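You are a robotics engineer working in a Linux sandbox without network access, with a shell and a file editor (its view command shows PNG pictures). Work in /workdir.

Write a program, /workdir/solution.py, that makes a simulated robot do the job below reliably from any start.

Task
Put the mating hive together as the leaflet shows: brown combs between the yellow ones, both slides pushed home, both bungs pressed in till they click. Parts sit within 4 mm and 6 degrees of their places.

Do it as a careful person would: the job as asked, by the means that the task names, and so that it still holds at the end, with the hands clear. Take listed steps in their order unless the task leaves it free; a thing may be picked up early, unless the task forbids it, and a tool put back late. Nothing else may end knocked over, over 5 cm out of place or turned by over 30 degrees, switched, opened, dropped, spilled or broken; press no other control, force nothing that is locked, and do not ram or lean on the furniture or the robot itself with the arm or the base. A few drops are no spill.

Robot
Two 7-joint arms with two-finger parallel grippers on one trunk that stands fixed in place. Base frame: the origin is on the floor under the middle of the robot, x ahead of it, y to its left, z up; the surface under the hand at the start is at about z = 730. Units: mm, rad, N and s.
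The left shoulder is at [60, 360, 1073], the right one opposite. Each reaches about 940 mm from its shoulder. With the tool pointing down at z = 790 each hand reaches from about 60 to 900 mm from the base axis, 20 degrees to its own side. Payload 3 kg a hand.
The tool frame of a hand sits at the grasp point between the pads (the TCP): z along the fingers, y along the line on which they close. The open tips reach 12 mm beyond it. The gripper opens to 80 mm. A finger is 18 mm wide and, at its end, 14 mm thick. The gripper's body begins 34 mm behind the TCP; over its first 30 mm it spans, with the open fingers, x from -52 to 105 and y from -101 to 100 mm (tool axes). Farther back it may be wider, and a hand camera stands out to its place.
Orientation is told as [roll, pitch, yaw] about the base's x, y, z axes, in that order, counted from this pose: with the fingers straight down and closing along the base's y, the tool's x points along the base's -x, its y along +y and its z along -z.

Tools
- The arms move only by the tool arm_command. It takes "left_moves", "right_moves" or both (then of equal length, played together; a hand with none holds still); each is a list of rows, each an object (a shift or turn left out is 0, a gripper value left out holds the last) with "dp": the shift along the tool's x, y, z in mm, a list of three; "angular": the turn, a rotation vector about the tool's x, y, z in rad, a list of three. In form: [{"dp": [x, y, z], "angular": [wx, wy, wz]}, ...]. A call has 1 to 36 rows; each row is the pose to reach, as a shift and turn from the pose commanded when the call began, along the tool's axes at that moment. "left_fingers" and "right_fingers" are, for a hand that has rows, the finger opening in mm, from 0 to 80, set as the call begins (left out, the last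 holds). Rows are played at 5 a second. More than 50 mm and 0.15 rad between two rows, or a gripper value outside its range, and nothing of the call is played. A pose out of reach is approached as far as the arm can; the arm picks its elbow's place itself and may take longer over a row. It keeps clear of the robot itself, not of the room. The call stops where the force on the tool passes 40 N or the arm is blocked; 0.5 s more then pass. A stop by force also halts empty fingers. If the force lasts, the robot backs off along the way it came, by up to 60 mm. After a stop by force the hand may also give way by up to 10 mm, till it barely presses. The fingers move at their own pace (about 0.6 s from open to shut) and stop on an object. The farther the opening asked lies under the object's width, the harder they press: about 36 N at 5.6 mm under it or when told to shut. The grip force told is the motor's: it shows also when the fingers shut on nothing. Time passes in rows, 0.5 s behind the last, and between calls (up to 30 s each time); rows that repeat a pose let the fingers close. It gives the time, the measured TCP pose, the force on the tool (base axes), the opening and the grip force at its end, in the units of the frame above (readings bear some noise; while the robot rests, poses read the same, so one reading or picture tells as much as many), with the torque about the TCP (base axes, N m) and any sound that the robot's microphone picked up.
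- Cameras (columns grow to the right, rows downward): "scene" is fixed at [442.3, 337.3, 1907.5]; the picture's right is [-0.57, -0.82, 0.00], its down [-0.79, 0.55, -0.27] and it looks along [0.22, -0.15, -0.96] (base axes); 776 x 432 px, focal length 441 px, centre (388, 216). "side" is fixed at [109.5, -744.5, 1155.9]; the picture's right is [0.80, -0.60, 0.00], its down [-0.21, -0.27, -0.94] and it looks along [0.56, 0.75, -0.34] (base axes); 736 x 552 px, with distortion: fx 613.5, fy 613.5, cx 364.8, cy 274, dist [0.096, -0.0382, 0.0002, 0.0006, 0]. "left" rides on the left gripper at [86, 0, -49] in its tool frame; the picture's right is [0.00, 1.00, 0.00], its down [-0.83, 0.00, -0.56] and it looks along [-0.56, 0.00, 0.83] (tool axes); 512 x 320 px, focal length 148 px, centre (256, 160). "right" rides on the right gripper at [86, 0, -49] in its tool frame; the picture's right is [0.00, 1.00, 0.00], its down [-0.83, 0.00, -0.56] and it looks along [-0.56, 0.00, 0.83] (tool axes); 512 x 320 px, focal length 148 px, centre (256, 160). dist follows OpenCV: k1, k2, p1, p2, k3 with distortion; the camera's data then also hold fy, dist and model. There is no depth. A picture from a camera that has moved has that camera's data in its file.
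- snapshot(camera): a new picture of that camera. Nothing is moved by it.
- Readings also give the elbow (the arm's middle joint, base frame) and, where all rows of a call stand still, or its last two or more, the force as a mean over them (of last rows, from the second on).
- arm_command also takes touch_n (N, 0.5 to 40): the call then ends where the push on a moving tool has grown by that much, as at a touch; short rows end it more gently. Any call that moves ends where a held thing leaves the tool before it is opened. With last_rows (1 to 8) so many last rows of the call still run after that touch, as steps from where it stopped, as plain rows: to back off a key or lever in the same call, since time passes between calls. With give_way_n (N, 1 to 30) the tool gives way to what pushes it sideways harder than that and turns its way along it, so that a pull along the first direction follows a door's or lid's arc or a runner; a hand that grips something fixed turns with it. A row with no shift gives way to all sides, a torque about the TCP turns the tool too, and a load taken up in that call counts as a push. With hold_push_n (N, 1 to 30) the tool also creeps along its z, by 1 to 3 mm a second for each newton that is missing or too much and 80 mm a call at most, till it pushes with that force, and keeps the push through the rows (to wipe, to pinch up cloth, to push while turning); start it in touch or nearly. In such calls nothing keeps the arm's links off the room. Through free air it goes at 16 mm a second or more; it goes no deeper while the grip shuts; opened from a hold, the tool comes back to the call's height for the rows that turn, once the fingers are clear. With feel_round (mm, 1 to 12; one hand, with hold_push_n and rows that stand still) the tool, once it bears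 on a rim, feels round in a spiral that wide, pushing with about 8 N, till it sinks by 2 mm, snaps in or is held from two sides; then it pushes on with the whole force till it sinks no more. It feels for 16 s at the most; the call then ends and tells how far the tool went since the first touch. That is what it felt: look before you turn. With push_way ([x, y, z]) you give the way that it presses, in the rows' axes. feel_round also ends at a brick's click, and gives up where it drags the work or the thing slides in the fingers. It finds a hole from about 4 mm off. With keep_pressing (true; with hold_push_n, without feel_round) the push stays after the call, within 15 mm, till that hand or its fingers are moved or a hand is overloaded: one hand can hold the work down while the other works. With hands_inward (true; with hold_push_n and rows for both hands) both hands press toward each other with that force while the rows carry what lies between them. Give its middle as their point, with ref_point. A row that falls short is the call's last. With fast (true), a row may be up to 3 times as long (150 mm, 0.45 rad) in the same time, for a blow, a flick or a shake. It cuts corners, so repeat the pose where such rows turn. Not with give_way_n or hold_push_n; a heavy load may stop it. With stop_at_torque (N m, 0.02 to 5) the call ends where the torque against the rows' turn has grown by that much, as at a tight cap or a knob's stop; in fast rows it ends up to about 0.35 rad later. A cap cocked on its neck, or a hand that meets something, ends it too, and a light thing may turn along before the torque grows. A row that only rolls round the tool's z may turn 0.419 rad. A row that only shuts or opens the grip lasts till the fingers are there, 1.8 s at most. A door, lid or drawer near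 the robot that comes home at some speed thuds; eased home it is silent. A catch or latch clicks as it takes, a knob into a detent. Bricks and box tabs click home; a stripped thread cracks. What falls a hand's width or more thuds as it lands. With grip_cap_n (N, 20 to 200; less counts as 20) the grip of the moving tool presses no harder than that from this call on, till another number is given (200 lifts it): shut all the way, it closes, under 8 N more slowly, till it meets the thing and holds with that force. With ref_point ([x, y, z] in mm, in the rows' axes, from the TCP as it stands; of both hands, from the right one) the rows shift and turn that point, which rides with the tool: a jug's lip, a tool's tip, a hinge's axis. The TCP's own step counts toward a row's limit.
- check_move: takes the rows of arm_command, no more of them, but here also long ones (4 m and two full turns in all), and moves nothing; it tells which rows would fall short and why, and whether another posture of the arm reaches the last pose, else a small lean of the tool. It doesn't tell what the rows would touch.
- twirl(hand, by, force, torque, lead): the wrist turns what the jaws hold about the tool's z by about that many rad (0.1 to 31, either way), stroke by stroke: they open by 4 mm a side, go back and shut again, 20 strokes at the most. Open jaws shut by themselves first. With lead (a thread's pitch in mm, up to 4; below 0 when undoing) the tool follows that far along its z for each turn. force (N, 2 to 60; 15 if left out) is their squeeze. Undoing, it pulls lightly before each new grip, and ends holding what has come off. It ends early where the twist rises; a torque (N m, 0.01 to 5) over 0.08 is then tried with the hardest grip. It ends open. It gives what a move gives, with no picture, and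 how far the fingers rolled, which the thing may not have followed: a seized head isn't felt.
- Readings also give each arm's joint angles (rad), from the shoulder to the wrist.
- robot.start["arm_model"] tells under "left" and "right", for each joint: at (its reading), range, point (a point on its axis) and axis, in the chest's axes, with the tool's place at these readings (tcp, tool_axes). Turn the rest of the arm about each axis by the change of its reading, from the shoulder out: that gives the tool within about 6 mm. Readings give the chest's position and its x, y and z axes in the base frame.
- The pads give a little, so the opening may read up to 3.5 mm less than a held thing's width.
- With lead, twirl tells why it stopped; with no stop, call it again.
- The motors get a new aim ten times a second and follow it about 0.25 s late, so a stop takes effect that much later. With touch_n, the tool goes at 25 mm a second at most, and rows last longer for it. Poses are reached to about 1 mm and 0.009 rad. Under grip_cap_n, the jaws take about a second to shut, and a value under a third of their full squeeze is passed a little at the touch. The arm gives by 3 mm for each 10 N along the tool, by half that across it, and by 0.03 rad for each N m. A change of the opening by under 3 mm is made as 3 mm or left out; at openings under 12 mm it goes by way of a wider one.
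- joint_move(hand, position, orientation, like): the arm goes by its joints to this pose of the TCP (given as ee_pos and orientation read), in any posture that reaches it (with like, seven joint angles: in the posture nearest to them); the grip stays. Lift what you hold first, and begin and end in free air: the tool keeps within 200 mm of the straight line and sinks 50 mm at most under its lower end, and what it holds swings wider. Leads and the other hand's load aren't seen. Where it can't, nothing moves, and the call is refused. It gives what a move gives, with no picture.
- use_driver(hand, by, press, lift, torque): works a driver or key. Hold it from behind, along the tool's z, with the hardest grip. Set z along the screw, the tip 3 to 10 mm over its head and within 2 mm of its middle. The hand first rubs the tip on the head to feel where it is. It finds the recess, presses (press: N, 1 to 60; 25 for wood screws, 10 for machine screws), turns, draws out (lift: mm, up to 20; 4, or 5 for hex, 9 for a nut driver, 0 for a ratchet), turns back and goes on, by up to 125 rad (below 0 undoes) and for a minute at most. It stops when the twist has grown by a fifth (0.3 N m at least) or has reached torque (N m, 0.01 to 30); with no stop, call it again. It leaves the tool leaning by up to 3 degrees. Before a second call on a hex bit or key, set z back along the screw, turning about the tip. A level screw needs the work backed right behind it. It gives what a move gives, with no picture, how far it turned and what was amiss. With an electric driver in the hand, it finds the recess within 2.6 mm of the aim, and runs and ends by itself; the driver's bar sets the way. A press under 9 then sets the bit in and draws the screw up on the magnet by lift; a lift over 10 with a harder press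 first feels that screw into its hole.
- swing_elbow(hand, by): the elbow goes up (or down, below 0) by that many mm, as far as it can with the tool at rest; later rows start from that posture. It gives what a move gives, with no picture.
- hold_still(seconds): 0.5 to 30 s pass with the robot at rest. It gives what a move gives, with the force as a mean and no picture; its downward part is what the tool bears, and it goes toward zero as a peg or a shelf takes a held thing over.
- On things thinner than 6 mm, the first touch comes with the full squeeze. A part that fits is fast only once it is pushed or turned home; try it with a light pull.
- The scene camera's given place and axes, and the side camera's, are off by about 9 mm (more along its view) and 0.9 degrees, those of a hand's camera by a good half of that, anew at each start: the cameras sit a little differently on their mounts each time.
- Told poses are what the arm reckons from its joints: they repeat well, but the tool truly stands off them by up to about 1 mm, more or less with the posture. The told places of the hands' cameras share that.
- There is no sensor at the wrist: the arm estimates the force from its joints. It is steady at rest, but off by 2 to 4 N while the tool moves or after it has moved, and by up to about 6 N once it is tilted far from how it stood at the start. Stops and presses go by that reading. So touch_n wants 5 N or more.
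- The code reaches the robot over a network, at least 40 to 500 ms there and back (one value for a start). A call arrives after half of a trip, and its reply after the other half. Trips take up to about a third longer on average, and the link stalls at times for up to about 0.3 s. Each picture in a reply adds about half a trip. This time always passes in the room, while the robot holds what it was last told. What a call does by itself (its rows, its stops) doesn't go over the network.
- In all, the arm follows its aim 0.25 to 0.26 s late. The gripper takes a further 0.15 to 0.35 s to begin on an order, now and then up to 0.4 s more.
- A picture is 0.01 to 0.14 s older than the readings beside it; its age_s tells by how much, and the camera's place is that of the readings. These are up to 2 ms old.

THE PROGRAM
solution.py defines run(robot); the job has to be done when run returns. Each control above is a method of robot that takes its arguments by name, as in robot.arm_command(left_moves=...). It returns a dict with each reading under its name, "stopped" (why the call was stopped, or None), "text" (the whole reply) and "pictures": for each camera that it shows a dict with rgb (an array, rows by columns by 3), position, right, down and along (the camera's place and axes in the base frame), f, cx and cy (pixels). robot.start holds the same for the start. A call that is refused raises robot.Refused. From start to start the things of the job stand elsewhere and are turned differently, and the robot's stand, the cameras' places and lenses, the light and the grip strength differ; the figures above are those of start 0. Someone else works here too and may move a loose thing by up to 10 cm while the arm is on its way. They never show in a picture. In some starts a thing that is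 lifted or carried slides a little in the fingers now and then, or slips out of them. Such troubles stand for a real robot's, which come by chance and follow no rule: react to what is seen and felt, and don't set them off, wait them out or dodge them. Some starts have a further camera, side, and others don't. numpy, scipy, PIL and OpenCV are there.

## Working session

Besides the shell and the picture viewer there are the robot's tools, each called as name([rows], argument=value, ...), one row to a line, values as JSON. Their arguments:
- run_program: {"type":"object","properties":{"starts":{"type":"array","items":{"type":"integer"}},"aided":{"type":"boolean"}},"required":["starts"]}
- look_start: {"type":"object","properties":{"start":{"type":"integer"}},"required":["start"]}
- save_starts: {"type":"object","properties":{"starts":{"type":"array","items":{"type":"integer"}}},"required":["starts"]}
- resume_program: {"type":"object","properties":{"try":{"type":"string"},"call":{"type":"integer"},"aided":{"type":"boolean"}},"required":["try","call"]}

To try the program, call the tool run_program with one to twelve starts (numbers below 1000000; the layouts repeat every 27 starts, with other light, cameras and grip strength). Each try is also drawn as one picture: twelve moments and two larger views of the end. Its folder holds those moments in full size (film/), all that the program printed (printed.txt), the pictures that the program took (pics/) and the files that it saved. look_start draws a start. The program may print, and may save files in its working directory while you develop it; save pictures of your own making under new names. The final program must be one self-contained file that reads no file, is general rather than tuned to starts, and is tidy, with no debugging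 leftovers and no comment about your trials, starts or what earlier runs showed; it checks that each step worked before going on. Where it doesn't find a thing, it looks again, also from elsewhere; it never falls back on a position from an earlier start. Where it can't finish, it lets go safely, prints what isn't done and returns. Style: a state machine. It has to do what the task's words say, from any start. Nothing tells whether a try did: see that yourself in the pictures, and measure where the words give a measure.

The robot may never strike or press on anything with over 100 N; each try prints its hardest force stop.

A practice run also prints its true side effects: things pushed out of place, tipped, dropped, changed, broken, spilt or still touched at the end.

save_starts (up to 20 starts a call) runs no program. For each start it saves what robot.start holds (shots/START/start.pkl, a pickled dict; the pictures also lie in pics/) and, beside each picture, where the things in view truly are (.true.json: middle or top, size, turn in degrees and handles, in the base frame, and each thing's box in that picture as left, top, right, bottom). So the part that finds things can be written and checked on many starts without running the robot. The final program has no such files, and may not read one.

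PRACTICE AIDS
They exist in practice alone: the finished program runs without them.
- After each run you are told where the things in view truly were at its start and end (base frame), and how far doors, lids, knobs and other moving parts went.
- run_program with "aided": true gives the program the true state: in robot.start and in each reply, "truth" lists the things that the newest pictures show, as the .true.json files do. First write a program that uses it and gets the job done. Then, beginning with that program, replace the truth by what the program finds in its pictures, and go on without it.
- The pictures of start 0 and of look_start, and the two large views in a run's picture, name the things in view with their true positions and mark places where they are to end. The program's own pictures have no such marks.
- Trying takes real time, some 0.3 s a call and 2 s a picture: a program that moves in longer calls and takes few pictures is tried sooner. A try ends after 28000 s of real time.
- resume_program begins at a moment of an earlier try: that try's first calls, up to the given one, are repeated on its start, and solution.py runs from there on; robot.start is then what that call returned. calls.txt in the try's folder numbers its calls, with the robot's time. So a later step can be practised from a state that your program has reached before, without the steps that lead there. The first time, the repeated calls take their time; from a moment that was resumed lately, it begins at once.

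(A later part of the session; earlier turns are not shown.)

```bash
cd /workdir; dev/sm 044 | cut -c1-200; cat /tmp/prof.out | cut -c1-150 | head -60; cat /tmp/feeder.out
```

```text
== 044_start198 FINISH#414 890s
== 044_start216 FINISH#402 786s
   APPROACH#241 yellow frame by the entrance: the foundation isn't where it was
   fallen v[250, 252, 254, 256] foundation (602.1 342.5 747.9 y93.0 l0.6) m0.67 w0.58 p0.96 err[ 0.2 -0.1 -0.1] y
   found foundation (602.1 342.5 747.9 y93.0 l0.6) m0.67 w0.58 err[ 0.2 -0.1 -0.1] yaw93/-87 tilt0
== 044_start217 FINISH#483 894s
   CARRY#248 yellow frame by the grid: the held thing left the tool
   fallen v[256, 258, 260, 262] foundation (755.1 -22.9 818.2 y101.6 l34.2) m0.69 w0.66 p0.93 err[ 0.6  0.4 -0.8]
   found foundation (755.1 -22.9 818.2 y101.6 l34.2) m0.69 w0.66 err[ 0.6  0.4 -0.8] yaw101/101 tilt34
   CARRY#361 bung 1: the held thing left the tool
   fallen v[371, 373, 375, 377] bung (734.7 58.3 862.4 y140.7 l1.8) m0.67 w0.63 p1.17 err[-0.5 -0.5 -0.4] yaw140/
   fallen v[380, 382, 384, 386] bung (735.3 58.5 861.8 y140.5 l2.4) m0.64 w0.59 p1.18 err[-0.  -0.1 -1. ] yaw140/
   found bung (735.3 58.5 861.8 y140.5 l2.4) m0.64 w0.59 err[-0.  -0.1 -1. ] yaw140/-72 tilt0
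== 044_start220 FINISH#395 705s
== 044_start221 FINISH#420 815s
== 044_start222 FINISH#418 786s
== 044_start224 FINISH#448 791s
   GRIP#90 entrance slide: the block isn't where it was
   found block (648.2 -286.5 730.0 y-91.7 l0.0) m0.63 w0.50 err[-0.8 -0.5 -0.2] yaw-91/-92 tilt0
== 044_start226 FINISH#535 913s
   APPROACH#186 brown comb 2: the comb isn't where it was
   found comb (626.7 277.4 748.0 y-93.8 l1.6) m0.75 w0.63 err[-1.9  1.4 -0. ] yaw-93/-94 tilt0
== 044_start227 FINISH#552 1094s
   APPROACH#217 brown comb 2: the rack isn't where it was
   found rack (619.5 327.4 730.0 y-100.6 l0.0) m0.59 w0.48 err[0.5 0.4 0.3] yaw-100/-101 tilt0
   APPROACH#248 brown comb 2: the comb isn't where it was
   fallen v[257, 259, 261, 263] comb (612.0 284.0 748.2 y-100.8 l1.9) m0.73 w0.56 p0.69 err[ 7.3 37.4  0.2] yaw-1
   found comb (612.0 284.0 748.2 y-100.8 l1.9) m0.73 w0.56 err[ 7.3 37.4  0.2] yaw-100/-101 tilt0
   APPROACH#286 brown comb 1: the comb isn't where it was
   found comb (618.8 323.0 747.9 y-101.2 l2.0) m0.77 w0.57 err[ 0.1 -2.4 -0.1] yaw-101/-101 tilt0
   APPROACH#316 brown comb 3: the comb isn't where it was
   found comb (634.3 401.4 747.9 y-101.2 l2.0) m0.74 w0.54 err[ 0.5 -1.9 -0.2] yaw-101/-101 tilt0
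   APPROACH#346 yellow frame by the grid: the foundation isn't where it was
   fallen v[355, 357, 359, 361] foundation (730.2 50.3 759.8 y-90.1 l1.9) m0.77 w0.69 p0.34 err[ 0.1 -2.2  0.7] y
   fallen v[364, 366, 368, 370] foundation (729.8 52.4 759.2 y-90.0 l0.5) m0.77 w0.71 p0.62 err[-0.3 -1.3  0.2] y
   found foundation (729.8 52.4 759.2 y-90.0 l0.5) m0.77 w0.71 err[-0.3 -1.3  0.2] yaw-89/-90 tilt0
   APPROACH#394 yellow frame by the entrance: the foundation isn't where it was
   found foundation (626.8 361.8 747.9 y-100.9 l2.1) m0.79 w0.54 err[ 0.4 -2.6 -0.1] yaw-100/-101 tilt0
== 044_start228 FINISH#476 946s
   GRIP#41 floor slide: the floor isn't where it was
   fallen v[50, 53, 55, 57] floor (557.2 7.2 730.0 y-76.6 l0.0) m0.79 w0.76 p1.58 err[ 0.3  0.5 -0.3] yaw-76/-77 
   found floor (557.2 7.2 730.0 y-76.6 l0.0) m0.79 w0.76 err[ 0.3  0.5 -0.3] yaw-76/-77 tilt0
== 044_start231 FINISH#403 723s
== 044_start232 FINISH#427 820s
   CHECK#290 crown board: it isn't homecat: /tmp/prof.out: No such file or directory
cat: /tmp/feeder.out: No such file or directory
```

```bash
cd /workdir && sed -n '/^SURVEY/,/^CHOOSE/p' runs/044_start227/log.txt | grep -v "^     #" | head -24 | cut -c1-150; dev/lg 044_start227 205 400 | grep -v "^     #\|miss" | cut -c1-160 | head -90
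```

```text
SURVEY [floor slide] #0 0s cpu1
    roof (930.2 -300.5 730.0 y-168.6 l0.0) m0.78 w0.76 p0.79 err[ 0.2 -0.4 -0.3] yaw-168/-169 tilt0
    body (852.3 40.4 730.1 y-78.8 l0.0) m0.71 w0.69 p0.78 err[-0.2 -1.2  0.6] yaw-78/-79 tilt0
    floor (601.3 51.7 730.0 y-91.9 l0.0) m0.78 w0.73 p0.88 err[ 0.7 -0.9 -0.3] yaw-91/-92 tilt0
    crown (815.9 386.0 730.1 y-98.1 l0.0) m0.82 w0.75 p0.82 err[ 0.9 -0.   0.1] yaw-98/-98 tilt0
    comb (642.2 353.8 748.0 y-12.4 l0.0) m0.00 w0.00 p0.00 err[23.2 26.8  0. ] yaw-12/-101 tilt0
    comb (603.1 362.4 748.0 y-12.4 l0.0) m0.00 w0.00 p0.00 err[-15.9  35.4   0. ] yaw-12/-101 tilt0
    comb (525.0 379.5 748.0 y-12.4 l0.0) m0.00 w0.00 p0.00 err[-94.   52.5   0. ] yaw-12/-101 tilt0
    foundation (681.3 345.3 748.0 y-12.4 l0.0) m0.00 w0.00 p0.00 err[ 54.3 -20.7   0. ] yaw-12/-101 tilt0
    foundation (564.0 371.0 748.0 y-12.4 l0.0) m0.00 w0.00 p0.00 err[-63.   5.   0.] yaw-12/-101 tilt0
    rack (596.7 363.3 730.0 y-11.2 l0.0) m0.38 w0.34 p0.50 err[-22.3  36.3   0.2] yaw-11/-101 tilt0
    block (661.5 -188.6 730.0 y-91.0 l0.0) m0.78 w0.75 p0.50 err[-0.5 -0.6 -0.1] yaw-90/-91 tilt0
    leaflet (929.0 478.3 729.0 y-91.8 l0.0) m0.62 w0.46 p0.77 
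    grid (660.1 -214.6 735.9 y-90.9 l1.1) m0.80 w0.66 p0.86 err[-0.7 -0.7 -0.1] yaw-90/-91 tilt2
    gate (649.2 -115.8 732.0 y87.8 l90.0) m0.76 w0.60 p0.80 err[ 0.8  1.1 -2.2] yaw87/88 tilt87
    feeder (652.5 -299.1 730.1 y-82.1 l0.0) m0.78 w0.77 p0.66 err[-0.5 -0.1  0.3] yaw-82/-82 tilt0
    bung (713.7 -368.9 730.0 y-0.0 l0.0) m0.76 w0.55 p0.50 err[-1.3  0.1  0.2] yaw0/-21 tilt0
    bung (627.1 -427.8 730.0 y-0.1 l0.0) m0.72 w0.56 p0.50 err[-0.9  0.2  0.2] yaw0/15 tilt0
CHOOSE [floor slide] #68 196s cpu93
RELEASE [feeder] #213 498s cpu110
CHECK [feeder] #215 502s cpu110
   see v[216, 217] body m0.70 w0.65 n519 g1.0 d[ 0.1  0.7 -0. ] 0.0deg err[0.3 0.6 0.5] yaw-90/-90 tilt0
   see v[216, 217] feeder m0.82 w0.75 n155 g0.8 d[-0.1 -2.1 -0.2] 0.7deg err[-0.4  0.6  0. ] yaw-89/-89 tilt0
CHOOSE [feeder] #217 502s cpu111
PLAN [brown comb 2] #217 502s cpu111
   plan comb left (642.2 353.8 748.0 y-12.4 l0.0) -> (731.4 54.4 759.0 y-90.2 l0.0) grip [ 0.  0. 90.]  tilt 0
APPROACH [brown comb 2] #217 502s cpu111
   see v[220, 221] rack m0.37 w0.32 n456 g1.1 d[-0. -0.  0.] 0.0deg err[-22.3  36.3   0.2] yaw-11/-101 tilt0
brown comb 2: the rack isnt where it was
RECOVER [brown comb 2] #221 511s cpu112
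   TRUE [(comb, [634.0, 406.0, 794.0], -101.0, 0), (comb, [619.0, 327.0, 794.0], -101.0, 0), (comb, [605.0, 248.0, 794.0], -101.0, 0), (rack, [619.0, 327.0, 783
SEARCH [brown comb 2] #223 515s cpu112
   see v[239, 247] roof m0.78 w0.75 n1087 g2.0 d[-0.  -0.2 -0. ] 0.0deg err[ 0.2 -0.7 -0.3] yaw-168/-169 tilt0
   see v[232, 239] body m0.74 w0.73 n1909 g1.6 d[-0.4 -1.1  0. ] 0.2deg err[-0.  -0.5  0.5] yaw-90/-90 tilt0
   see v[228, 239] crown m0.83 w0.80 n688 g2.5 d[-0.  -0.1 -0. ] 0.0deg err[ 0.9 -0.1  0. ] yaw-98/-98 tilt0
   see v[247, 230] block m0.79 w0.74 n514 g2.2 d[ 0.7 -0.4  0. ] 0.0deg err[-1.  -0.9 -0.1] yaw-90/-91 tilt0
   see v[228, 241] leaflet m0.70 w0.60 n530 g2.6 d[-0.1 -0.6  1. ] 0.1deg 
   see v[239, 228] bung m0.71 w0.59 n62 g2.2 d[-0.  0.  0.] 0.0deg err[-1.3  0.1  0.2] yaw0/-21 tilt0
   see v[228, 230] bung m0.65 w0.59 n70 g2.2 d[-0. -0.  0.] 0.0deg err[-0.9  0.2  0.2] yaw0/15 tilt0
   found rack (619.5 327.4 730.0 y-100.6 l0.0) m0.59 w0.48 err[0.5 0.4 0.3] yaw-100/-101 tilt0
CHOOSE [brown comb 2] #248 559s cpu116
PLAN [brown comb 2] #248 559s cpu116
   plan comb left (610.6 281.8 748.0 y-101.8 l0.0) -> (731.0 53.3 759.0 y-90.0 l0.0) grip [ 0.  0. 90.]  tilt 0
APPROACH [brown comb 2] #248 559s cpu116
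   see v[250, 251] rack m0.62 w0.56 n459 g1.0 d[ 0.4 -0.5 -0. ] 0.1deg err[ 1.  -0.2  0.3] yaw-100/-101 tilt0
   see v[250, 251] comb m0.24 w0.18 n79 g0.9 d[ 0. -0.  0.] 0.0deg err[ 6.  33.3  0. ] yaw-101/-101 tilt0
brown comb 2: the comb isnt where it was
RECOVER [brown comb 2] #251 566s cpu116
   TRUE [(comb, [634.0, 406.0, 794.0], -101.0, 0), (comb, [619.0, 327.0, 794.0], -101.0, 0), (comb, [605.0, 248.0, 794.0], -101.0, 0)]
SEARCH [brown comb 2] #253 569s cpu116
   fallen v[257, 259, 261, 263] comb (612.0 284.0 748.2 y-100.8 l1.9) m0.73 w0.56 p0.69 err[ 7.3 37.4  0.2] yaw-100/-101 tilt0 True
   found comb (612.0 284.0 748.2 y-100.8 l1.9) m0.73 w0.56 err[ 7.3 37.4  0.2] yaw-100/-101 tilt0
CHOOSE [brown comb 2] #263 587s cpu129
PLAN [brown comb 2] #263 587s cpu129
   plan comb left (612.0 284.0 748.2 y-100.8 l1.9) -> (731.0 53.3 759.0 y-90.0 l0.0) grip [ 0.  0. 96.]  tilt 0
APPROACH [brown comb 2] #263 587s cpu129
   see v[265, 266] rack m0.64 w0.57 n461 g1.0 d[-0.1 -0.2  0. ] 0.1deg err[ 0.9 -0.3  0.3] yaw-100/-101 tilt0
   see v[265, 266] comb m0.78 w0.58 n82 g1.0 d[-0.5  0.   0.2] 0.3deg err[ 6.6 37.3  0.4] yaw-100/-101 tilt0
GRIP [brown comb 2] #266 606s cpu129
   see v[268] rack m0.61 w0.42 n445 g0.7 d[ 0.1 -0.1  0. ] 0.1deg err[ 1.  -0.4  0.3] yaw-100/-101 tilt0
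   see v[268] comb m0.79 w0.58 n83 g0.7 d[0.6 0.  0.3] 0.6deg err[ 7.3 37.2  0.7] yaw-100/-101 tilt0
CARRY [brown comb 2] #270 614s cpu130
INSERT [brown comb 2] #272 620s cpu130
   see v[273, 274] comb(held) m0.74 w0.69 n114 g0.7 d[-1.1  1.1  1.5] 1.0deg err[ 127.5 -193.3  125.9] yaw-89/-101 tilt0
   see v[273, 274] body m0.73 w0.69 n613 g1.2 d[-0. -0.  0.] 0.1deg err[-0.1 -0.5  0.5] yaw-89/-90 tilt0
   see v[277, 278] comb(held) m0.74 w0.63 n72 g0.6 d[0. 0. 0.] 0.0deg err[ 125.8 -194.6   29.6] yaw-90/-101 tilt0
   see v[277, 278] body m0.72 w0.62 n650 g0.7 d[ 0.  -0.3  0. ] 0.0deg err[-0.1 -0.8  0.5] yaw-89/-90 tilt0
   see v[280, 281] comb(held) m0.78 w0.59 n58 g0.6 d[ 0.  0. -0.] 0.0deg err[ 126.1 -195.1   13.1] yaw-90/-101 tilt0
   see v[280, 281] body m0.70 w0.57 n660 g0.6 d[-0.   0.   0.1] 0.0deg err[-0.1 -0.8  0.6] yaw-89/-90 tilt0
RELEASE [brown comb 2] #282 634s cpu131
CHECK [brown comb 2] #284 637s cpu131
   see v[285, 286] body m0.73 w0.67 n688 g0.8 d[-0.   0.1 -0. ] 0.0deg err[-0.1 -0.7  0.6] yaw-89/-90 tilt0
   see v[285, 286] comb m0.79 w0.57 n105 g0.8 d[-0.8 -0.1  0.4] 0.3deg err[ 125.1 -195.1   11.5] yaw-90/-101 tilt0
CHOOSE [brown comb 2] #286 637s cpu131
PLAN [brown comb 1] #286 637s cpu131
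   plan comb left (619.1 320.2 748.0 y-101.8 l0.0) -> (730.9 88.0 759.0 y-89.9 l0.0) grip [ 0.  0. 90.]  tilt 0
APPROACH [brown comb 1] #286 637s cpu131
   see v[288, 289] rack m0.64 w0.59 n454 g1.0 d[ 0.  -0.3 -0. ] 0.0deg err[ 1.  -0.7  0.3] yaw-100/-101 tilt0
   see v[288, 289] comb m0.32 w0.25 n81 g1.0 d[-0.  0.  0.] 0.0deg err[ 0.2 -7.1  0. ] yaw-101/-101 tilt0
brown comb 1: the comb isnt where it was
RECOVER [brown comb 1] #289 641s cpu131
   TRUE [(comb, [634.0, 405.0, 794.0], -101.0, 0), (comb, [619.0, 327.0, 794.0], -101.0, 0), (comb, [605.0, 248.0, 794.0], -101.0, 0)]
SEARCH [brown comb 1] #291 644s cpu131
   found comb (618.8 323.0 747.9 y-101.2 l2.0) m0.77 w0.57 err[ 0.1 -2.4 -0.1] yaw-101/-101 tilt0
CHOOSE [brown comb 1] #293 644s cpu131
PLAN [brown comb 1] #293 644s cpu131
   plan comb left (618.8 323.0 747.9 y-101.2 l2.0) -> (730.9 88.0 759.0 y-89.9 l0.0) grip [ 0.  0. 96.]  tilt 0
APPROACH [brown comb 1] #293 644s cpu131
   see v[295, 296] rack m0.65 w0.63 n468 g1.0 d[-0.  -0.1  0. ] 0.1deg err[ 0.9 -0.8  0.3] yaw-100/-101 tilt0
   see v[295, 296] comb m0.76 w0.56 n80 g1.0 d[ 1.  -0.1  0.3] 1.0deg err[ 1.  -2.6  0.2] yaw-100/-101 tilt0
GRIP [brown comb 1] #296 646s cpu131
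   see v[298] rack m0.63 w0.51 n446 g0.7 d[-0.1 -0.   0. ] 0.0deg err[ 0.8 -0.8  0.3] yaw-100/-101 tilt0
   see v[298] comb m0.76 w0.55 n79 g0.7 d[-0.2 -0.  -0.3] 0.3deg err[ 0.8 -2.7 -0.1] yaw-100/-101 tilt0
CARRY [brown comb 1] #300 654s cpu132
INSERT [brown comb 1] #302 660s cpu132
   see v[303, 304] comb(held) m0.66 w0.58 n105 g0.7 d[-0.9  0.2  0.2] 0.4deg err[ 0.9 -3.1 -0.8] yaw-90/-90 tilt2
   see v[303, 304] body m0.73 w0.69 n618 g1.2 d[ 0.2  0.2 -0. ] 0.0deg err[ 0.1 -0.5  0.5] yaw-89/-90 tilt0
   see v[307, 308] comb(held) m0.75 w0.60 n62 g0.6 d[ 0. -0.  0.] 0.0deg err[ 1.2 -2.4  0.3] yaw-89/-90 tilt3
   see v[307, 308] body m0.71 w0.62 n599 g0.7 d[-0.1 -0.2  0. ] 0.1deg err[ 0.1 -0.7  0.5] yaw-89/-90 tilt0
   see v[310, 311] comb(held) m0.76 w0.51 n45 g0.6 d[-0.  0.  0.] 0.0deg err[ 1.1 -3.  -0.3] yaw-90/-90 tilt3
   see v[310, 311] body m0.71 w0.59 n568 g0.6 d[ 0.1 -0.1  0. ] 0.0deg err[ 0.2 -0.8  0.6] yaw-89/-90 tilt0
RELEASE [brown comb 1] #312 673s cpu132
CHECK [brown comb 1] #314 677s cpu132
   see v[315, 316] body m0.73 w0.69 n643 g0.8 d[-0.3  0.1 -0. ] 0.0deg err[-0.1 -0.6  0.5] yaw-89/-90 tilt0
   see v[315, 316] comb m0.78 w0.56 n97 g0.8 d[-0.5 -0.2  0.2] 0.0deg err[-0.6 -1.1  0.2] yaw-89/-90 tilt0
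CHOOSE [brown comb 1] #316 677s cpu132
PLAN [brown comb 3] #316 677s cpu132
   plan comb left (635.5 398.0 748.0 y-101.9 l0.0) -> (730.9 18.1 759.0 y-89.9 l0.0) grip [ 0.  0. 90.]  tilt 0
APPROACH [brown comb 3] #316 677s cpu133
```

```bash
cd /workdir && cat src/d_find.py; cat dev/t_sv.py
```

```text
# ------------------------------------------------------------------- finding

CELL = 4.0
MAP_X, MAP_Y = np.arange(440, 1240, CELL), np.arange(-800, 800, CELL)
TELLING = [COLOURS.index(name) for name in ("blue", "red", "green", "white", "wood", "brown")]
# The paints by which each kind is found, the main one first.
LOOKS = {"body": ("blue",), "roof": ("red", "blue", "wood"), "gate": ("red",), "grid": ("green",), "floor": ("white", "wood"),
         "feeder": ("white",), "leaflet": ("white",), "crown": ("wood",), "foundation": ("wood", "yellow"),
         "comb": ("brown", "wax"), "bung": ("cork",)}
HALF_TURN = turn("z", 180)
GATE_RESTS = (90.0, -69.0)


def resting(kind, attitude, height=0.0):
    """The pose of a part in that attitude, its middle over the origin and its lowest corner at that height."""
    shape = SHAPES[kind]
    pose = attitude @ shift(*-shape.middle)
    return shift(z=height - apply(pose, shape.corners)[:, 2].min()) @ pose


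def laid_flat(thing, pose):
    """The pose of a thing at that pose once its most level face lies on the bench."""
    normal = pose[:3, :3] @ np.where(abs(pose[2, :3]) == abs(pose[2, :3]).max(), np.sign(pose[2, :3]), 0)
    level = twist(np.r_[0, 0, 0, unit(np.cross(normal, UP)) * np.arccos(min(normal[2], 1))]) @ pose
    return on_table(*apply(pose, thing.shape.middle)[:2], 0) @ resting(thing.kind, frame([0, 0, 0], level[:3, :3]))


def about(point, rotation):
    return shift(*point) @ rotation @ shift(*-np.asarray(point, float))


def loose(thing):
    """The prior for a thing that may have shifted on what it stands on."""
    if thing.rests:
        return stiffness(thing.pose, (10, 10, 0.05), (0.03, 0.03, 5))
    if thing.host:
        return stiffness(thing.pose, (2, 2, 1), 1.5)
    return stiffness(thing.pose, (8, 8, 4), 8)


def paint_match(thing, views, things):
    """The share of a thing's visible faces that show their paint, each paint counting alike."""
    shape, tally = thing.shape, np.zeros((len(COLOURS), 2))
    for view in views:
        pose, eye = view.place(thing), view.pose[:3, 3]
        points, normals = apply(pose, shape.skin), shape.skin_normals @ pose[:3, :3].T
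        pixels, inside = view.project(points)
        inside &= (normals * unit(eye - points)).sum(1) > 0.25
        inside &= np.isin(shape.skin_colours, TELLING) & (
            (shape.skin_colours != COLOURS.index("wood")) | (normals[:, 2] > 0.5))
        index = np.flatnonzero(inside)
        index = index[view.cast(things, pixels[index])[0] > np.linalg.norm(points[index] - eye, axis=1) - 1]
        for colour in np.unique(shape.skin_colours[index]):
            mine = pixels[index[shape.skin_colours[index] == colour]]
            tally[colour] += read(view.paints[colour], mine[None]).sum(), len(mine)
    weight = np.minimum(tally[:, 1], 10)
    return float((weight @ (tally[:, 0] / np.maximum(tally[:, 1], 1)) + 0.5) / (weight.sum() + 1))


def credit(thing):
    """How well the pictures bear a fitted thing out."""
    return (thing.match + thing.weakest) * thing.paint ** 0.3 * thing.seen ** 0.12 * (1 + 0.08 * thing.rests) if thing else 0


def nearest_views(views, thing, count):
    """The views that show the thing from nearest."""
    def remoteness(view):
        middle = apply(view.place(thing), thing.shape.middle)
        return np.linalg.norm(view.pose[:3, 3] - middle) / view.f + 10 * (not view.project(middle)[1])

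    return sorted(views, key=remoteness)[:count]


class Finder:
    """Searches the bench for things, leaving out what the things already known account for."""

    def __init__(self, views, known=()):
        self.views, self.known, self.layers = views, [], {}
        self.open = [view.masks[0].copy() for view in views]
        for thing in known:
            self.account_for(thing)

    def account_for(self, thing):
        self.known.append(thing)
        self.layers = {}
        for view, mask in zip(self.views, self.open):
            for corners in thing.shape.solids:
                points = apply(view.place(thing), corners)
                if apply(inverse(view.pose), points)[:, 2].min() > 5:
                    outline = cv2.convexHull(np.clip(view.project(points)[0], -9999, 9999).round().astype(np.int32))
                    cv2.fillConvexPoly(mask, outline, 0)
                    cv2.polylines(mask, [outline], True, 0, 3)

    def _sample(self, channel, height, cell=CELL, fill=1):
        """One channel of every view on a level plane, with gaps up to fill px closed, and how much each view counts."""
        axes = [np.arange(axis[0], axis[-1] + CELL, cell) for axis in (MAP_X, MAP_Y)]
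        grid = np.stack(np.meshgrid(*axes, [TABLE + height], indexing="ij"), -1)[:, :, 0]
        for view, mask in zip(self.views, self.open):
            pixels, inside = view.project(grid)
            way = view.pose[:3, 3] - grid
            steepness = way[..., 2] ** 2 / np.einsum("ijk,ijk->ij", way, way)
            image = cv2.morphologyEx(view.paints[channel], cv2.MORPH_CLOSE, np.ones((fill, fill)))
            yield read(image, pixels), read(mask, pixels) * inside * steepness ** 2

    def _layer(self, colour, height, fill):
        step = 8 if fill == 1 else 16
        key = colour, step * round(height / step), CELL, fill
        if key not in self.layers:
            samples = list(self._sample(*key))
            layer = sum(value * weight for value, weight in samples) / (sum(weight for _, weight in samples) + 0.02)
            self.layers[key] = np.pad(layer.astype(np.float32), 70)
        return self.layers[key]

    @staticmethod
    def _template(shape, rest, colour):
        """Points that should show the paint (weight over zero), and points round them that shouldn't."""
        def topmost(points):
            ways = unit(points - [0, 0, 1e4])
            reach, face = shape.cast(apply(inverse(rest), [0, 0, 1e4]), ways @ rest[:3, :3])
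            return 1e4 + reach * ways[:, 2], np.where(np.isfinite(reach), shape.colours[shape.owner[face]], -1)

        points = apply(rest, shape.skin)
        on_top = (shape.skin_normals @ rest[2, :3] > 0.3) & (topmost(points)[0] < points[:, 2] + 1)
        groups = [(points[on_top & (shape.skin_colours == colour)], 1.0)]
        if COLOURS[colour] != "wood":
            groups.append((points[shape.skin_colours == colour], 1.0))
        template = []
        for inner, weight in groups:
            outer = np.vstack([inner + step for step in ((11, 0, 0), (-11, 0, 0), (0, 11, 0), (0, -11, 0))])
            outer = outer[(topmost(outer)[1] != colour) | (topmost(outer)[0] < outer[:, 2] - 50)]
            for group, sign in ((inner, 1), (outer, -0.8)):
                group = group[np.random.default_rng(0).permutation(len(group))[:60]]
                template += [(*point, sign / len(group) / len(groups)) for point in group]
        return np.array(template)

    def guesses(self, kind, rest, near=None, count=2):
        """The poses, with their scores, at which the thing's main paint shows best."""
        colour = COLOURS.index(LOOKS[kind][0])
        template = self._template(SHAPES[kind], rest, colour)
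        layers = [self._layer(colour, z, 21 if kind == "leaflet" else 1) for z in template[:, 2]]
        radius = np.hypot(template[:, 0], template[:, 1]).max()
        yaws = np.linspace(-180, 180, 4 * int(np.clip(radius / 6, 6, 24)), endpoint=False)
        scores = np.zeros((len(yaws), len(MAP_X), len(MAP_Y)), np.float32)
        for score, yaw in zip(scores, yaws):
            cells = np.round(apply(turn("z", yaw), template[:, :3])[:, :2] / CELL).astype(int) + 70
            for (i, j), layer, weight in zip(cells, layers, template[:, 3].astype(np.float32)):
                score += weight * layer[i:i + len(MAP_X), j:j + len(MAP_Y)]
        if near is not None:
            scores[:, np.hypot(MAP_X[:, None] - near[0], MAP_Y - near[1]) > near[2]] = -1
        found = []
        for _ in range(count):
            k, i, j = np.unravel_index(scores.argmax(), scores.shape)
            found.append((float(scores[k, i, j]), on_table(MAP_X[i], MAP_Y[j], yaws[k]) @ rest))
            scores[abs(wrap(yaws - yaws[k])) < 40, max(i - 6, 0):i + 7, max(j - 6, 0):j + 7] = -1
        return found

    def discs(self, height, count=6):
        """Where a bung's head at that height shows best: a disc that is brighter than its rim all round."""
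        total, weights = 0, 0
        ways = [(np.cos(a), np.sin(a)) for a in np.arange(12) * np.pi / 6]
        corks = self._sample(COLOURS.index("cork"), height, 2.0)
        for (bright, weight), (cork, _) in zip(self._sample(len(PAINTS), height, 2.0), corks):
            bright = cv2.GaussianBlur(bright, (0, 0), 0.8)
            rim = sum(np.tanh((np.roll(bright, (round(6.5 * c), round(6.5 * s)), (0, 1))
                               - np.roll(bright, (round(10.5 * c), round(10.5 * s)), (0, 1))) / 0.08) for c, s in ways)
            weight = cv2.erode(weight, np.ones((17, 17)))
            total, weights = total + weight * rim / 12 * np.minimum(3 * cv2.blur(cork, (9, 9)), 1), weights + weight
        score = total / (weights + 0.3)
        found = []
        for _ in range(count):
            i, j = np.unravel_index(score.argmax(), score.shape)
            found.append((float(score[i, j]), on_table(MAP_X[0] + 2 * i, MAP_Y[0] + 2 * j, 0)))
            score[max(i - 12, 0):i + 13, max(j - 12, 0):j + 13] = -1
        return found

    def best(self, candidates, spans=(6, 3)):
        """The candidate that holds best once it is fitted, or None if none holds."""
        for thing in candidates:
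            views = nearest_views(self.views, thing, 5)
            fit({thing: loose(thing)}, views, self.known + [thing], spans)
            thing.paint = paint_match(thing, views, self.known + [thing])
        return max((thing for thing in candidates if thing.match > 0.3 and thing.paint + thing.weakest > 0.65),
                   default=None, key=credit)

    def candidates(self, kind, attitude=np.eye(4), height=0.0, near=None, count=2):
        """Things of that kind and attitude, at the places where their paint shows best."""
        guesses = self.guesses(kind, resting(kind, attitude, height), near, count)
        return [Thing(kind, pose, rests=height == 0) for score, pose in guesses if score > max(0.6 * guesses[0][0], 0.08)]

    def find(self, kind, near=None):
        """One thing of that kind that isn't known yet, or None."""
        if kind == "bung":
            spots = [pose for score, pose in self.discs(22.7) if score > 0.5]
            return self.best([Thing(kind, pose, rests=True) for pose in spots
                              if near is None or np.hypot(*(pose[:2, 3] - near[:2])) < near[2]][:3], spans=(3, 2))
        if kind in ("rack", "block"):
            guest, slots = ("foundation", RACK_SLOTS) if kind == "rack" else ("grid", BLOCK_SLOTS)
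            guests = self.candidates(guest, height=slots[0][2, 3], near=near, count=2)
            return self.best([Thing(kind, guest.pose @ inverse(slot), rests=True) for guest in guests for slot in slots],
                             spans=(8, 5, 3))
        if kind == "gate":
            found = [thing for angle in GATE_RESTS for thing in self.candidates(kind, turn("y", angle), near=near)]
            found += [thing for angle in (-45, 45) for thing in self.candidates(kind, turn("y", angle), 0.5, near, 1)]
            found = [Thing(kind, about(thing.middle, turn("z", angle)) @ thing.pose, thing.rests)
                     for thing in found for angle in (0, 90, 180, 270)]
            return self.best(found + self.slotted(kind), spans=(5, 3, 2))
        if kind == "grid":
            return self.best(self.slotted(kind))
        found = self.candidates(kind, near=near, count={"leaflet": 10, "feeder": 3}.get(kind, 2))
        if kind == "body":
            found += [Thing(kind, thing.pose @ HALF_TURN, rests=True) for thing in found]
        return self.best(found, spans=(12, 6, 3) if kind == "leaflet" else (6, 4, 2))

    def slotted(self, kind):
        """Candidates for a thin part that stands in the slotted block."""
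        return [Thing(kind, block.pose @ slot @ flip, host=block) for block in self.known if block.kind == "block"
                for slot in BLOCK_SLOTS for flip in (np.eye(4), HALF_TURN)[:1 + (kind == "gate")]]

    def edge(self):
        """The x of the bench's near edge: the line at its height on which most views see a change of colour."""
        x, changes = np.arange(380.0, 640.0), []
        points = np.stack(np.meshgrid(x, np.arange(-400, 401, 8), [TABLE], indexing="ij"), -1)[:, :, 0]
        for view, mask in zip(self.views, self.open):
            pixels, inside = view.project(points)
            logs, free = read(view.logs, pixels) * [1, 2.5, 1.5], inside * read(mask, pixels)
            change, weight = np.minimum(np.linalg.norm(logs[4:] - logs[:-4], axis=-1), 0.4), free[4:] * free[:-4]
            changes.append((change * weight).sum(1) / (weight.sum(1) + 10))
        return x[2 + np.median(changes, axis=0).argmax()]

    def frames(self, rack):
        """The five frames in the rack: the two palest are the yellow ones."""
        frames = [Thing("foundation", rack.pose @ slot, host=rack) for slot in RACK_SLOTS]
        frames.sort(key=lambda one: paint_match(one, nearest_views(self.views, one, 4), self.known + [one]))
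        return [Thing("comb", one.pose, host=rack) for one in frames[:3]] + frames[3:]


def identify(views):
    """All the things that these views of the whole bench show; they also calibrate the hand cameras."""
    large = ("roof", "body", "floor", "crown")
    for kinds in (large, large + ("rack", "block", "leaflet", "grid", "gate", "feeder", "bung", "bung")):
        finder = Finder(views)
        for kind in kinds:
            thing = finder.find(kind)
            if thing:
                for found in (finder.frames(thing) if kind == "rack" else []) + [thing]:
                    finder.account_for(found)
        standing = [thing for thing in finder.known if thing.kind in large + ("feeder", "rack", "block")]
        spans = (6, 4, 2) if kinds is large else (5, 3, 2)
        fit({thing: loose(thing) for thing in standing}, views, finder.known, spans, HANDS, pads=kinds is not large)
    return finder.known
# survey regression over saved runs: python dev/t_sv.py [prefix...]
exec(open('/workdir/dev/cal.py').read().split('if __name__')[0])
from multiprocessing import Pool
def one(r):
    V=[lv(r,n) for n in (4,6,8,10,12,15,17,19,21,23)];m={c:np.eye(4) for c in HANDS+('scene',)}
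    for v in V:v.mounts=m
    T={(u['name'],tuple(u['centre'])):u for v in V for u in v.e['truth']}
    T=[u for u in T.values() if u['name'] in KIND] or None
    th=identify(V);old=job_at(r,24).bench.things;bad=[];sc=[]
    for t in th:
        o=min((o for o in old if o.kind==t.kind),key=lambda o:np.linalg.norm(o.middle-t.middle),default=None)
        d=np.linalg.norm(o.middle-t.middle) if o else 999;a=apart(o.pose,t.pose)[1] if o else 0
        if d>(8 if t.kind=='leaflet' else 3) or (t.kind in('gate','body','floor') and a>8):bad.append((t.kind,int(d),int(a),fmt(t.pose),'m%.2f w%.2f p%.2f'%(t.match,t.weakest,t.paint)))
        sc.append((t.kind,t.match,t.weakest,t.paint))
    return r,len(th),bad,sc
if __name__=='__main__':
    runs=sorted({d.split('/')[1] for p in sys.argv[1:] for d in glob.glob('runs/%s*/state/24.pkl'%p)}) if sys.argv[1:] else list(R.values());S=[]
    with Pool(2) as p:
        for r,n,bad,sc in p.imap(one,runs):
            S+=sc
            if n!=17 or bad:print(r,n,bad,flush=True)
    for k in SHAPES:
        a=np.array([s[1:] for s in S if s[0]==k]);print(k,np.sort(a[:,0]+a[:,1])[:6],np.sort(a[:,2])[:3])
```

```bash
cd /workdir; ls; wc -l src/*.py; cat mk2; ls dev
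```

```text
__pycache__
clean_038.py
dev
mk
mk2
pics
runs
shots
solution.py
src
src_bak_0
src_bak_1
src_bak_2
src_bak_3
src_bak_4
src_bak_5
src_bak_6
start0
tools
v
   207 src/a_geom.py
    95 src/b_model.py
   217 src/c_fit.py
   252 src/d_find.py
   142 src/d_hunt.py
   183 src/e_arm.py
   684 src/f_plan.py
   171 src/g_bench.py
   467 src/h_job.py
     4 src/z_run.py
  2422 total
#!/bin/bash
# ./mk2 "dict(resume=('runs/016_start0',80),stop='feeder')"
cd /workdir; (cat src/[a-y]*.py; echo; echo "CFG=${1:-dict()}"; cat dev/dbg2.py) > solution.py; python -m py_compile solution.py
base0.py
cal.py
cal2.py
calruns.pkl
cases.py
cases2.py
col.py
col2.py
dbg.py
dbg2.py
dims.py
drops.py
e1.py
e2.py
e3.py
e4.py
ed.py
env.py
episodes.pkl
episodes.py
fitdims.py
good.pkl
hist.py
leaf.pkl
leaf.py
lg
lib.py
m1.py
p1.py
p2.py
p3.py
p4.py
p5.py
par
refine.py
rel.py
sd
show.py
slips.py
sm
sv.py
t_all.py
t_body.py
t_bung.py
t_crown.py
t_e.py
t_find.py
t_flat.py
t_fr.py
t_held.py
t_held2.py
t_held3.py
t_hunt.py
t_job.py
t_none.py
t_pl.py
t_plan.py
t_pres.py
t_resc.py
t_st.py
t_sv.py
t_watch.py
t_watch2.py
t_why.py
tf
th
tj
tk
top.py
tp
tr
x1.py
x2.py
x3.py
x4.py
x5.py
x6.py
x7.py
x8.py
x9.py
xb.py
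```

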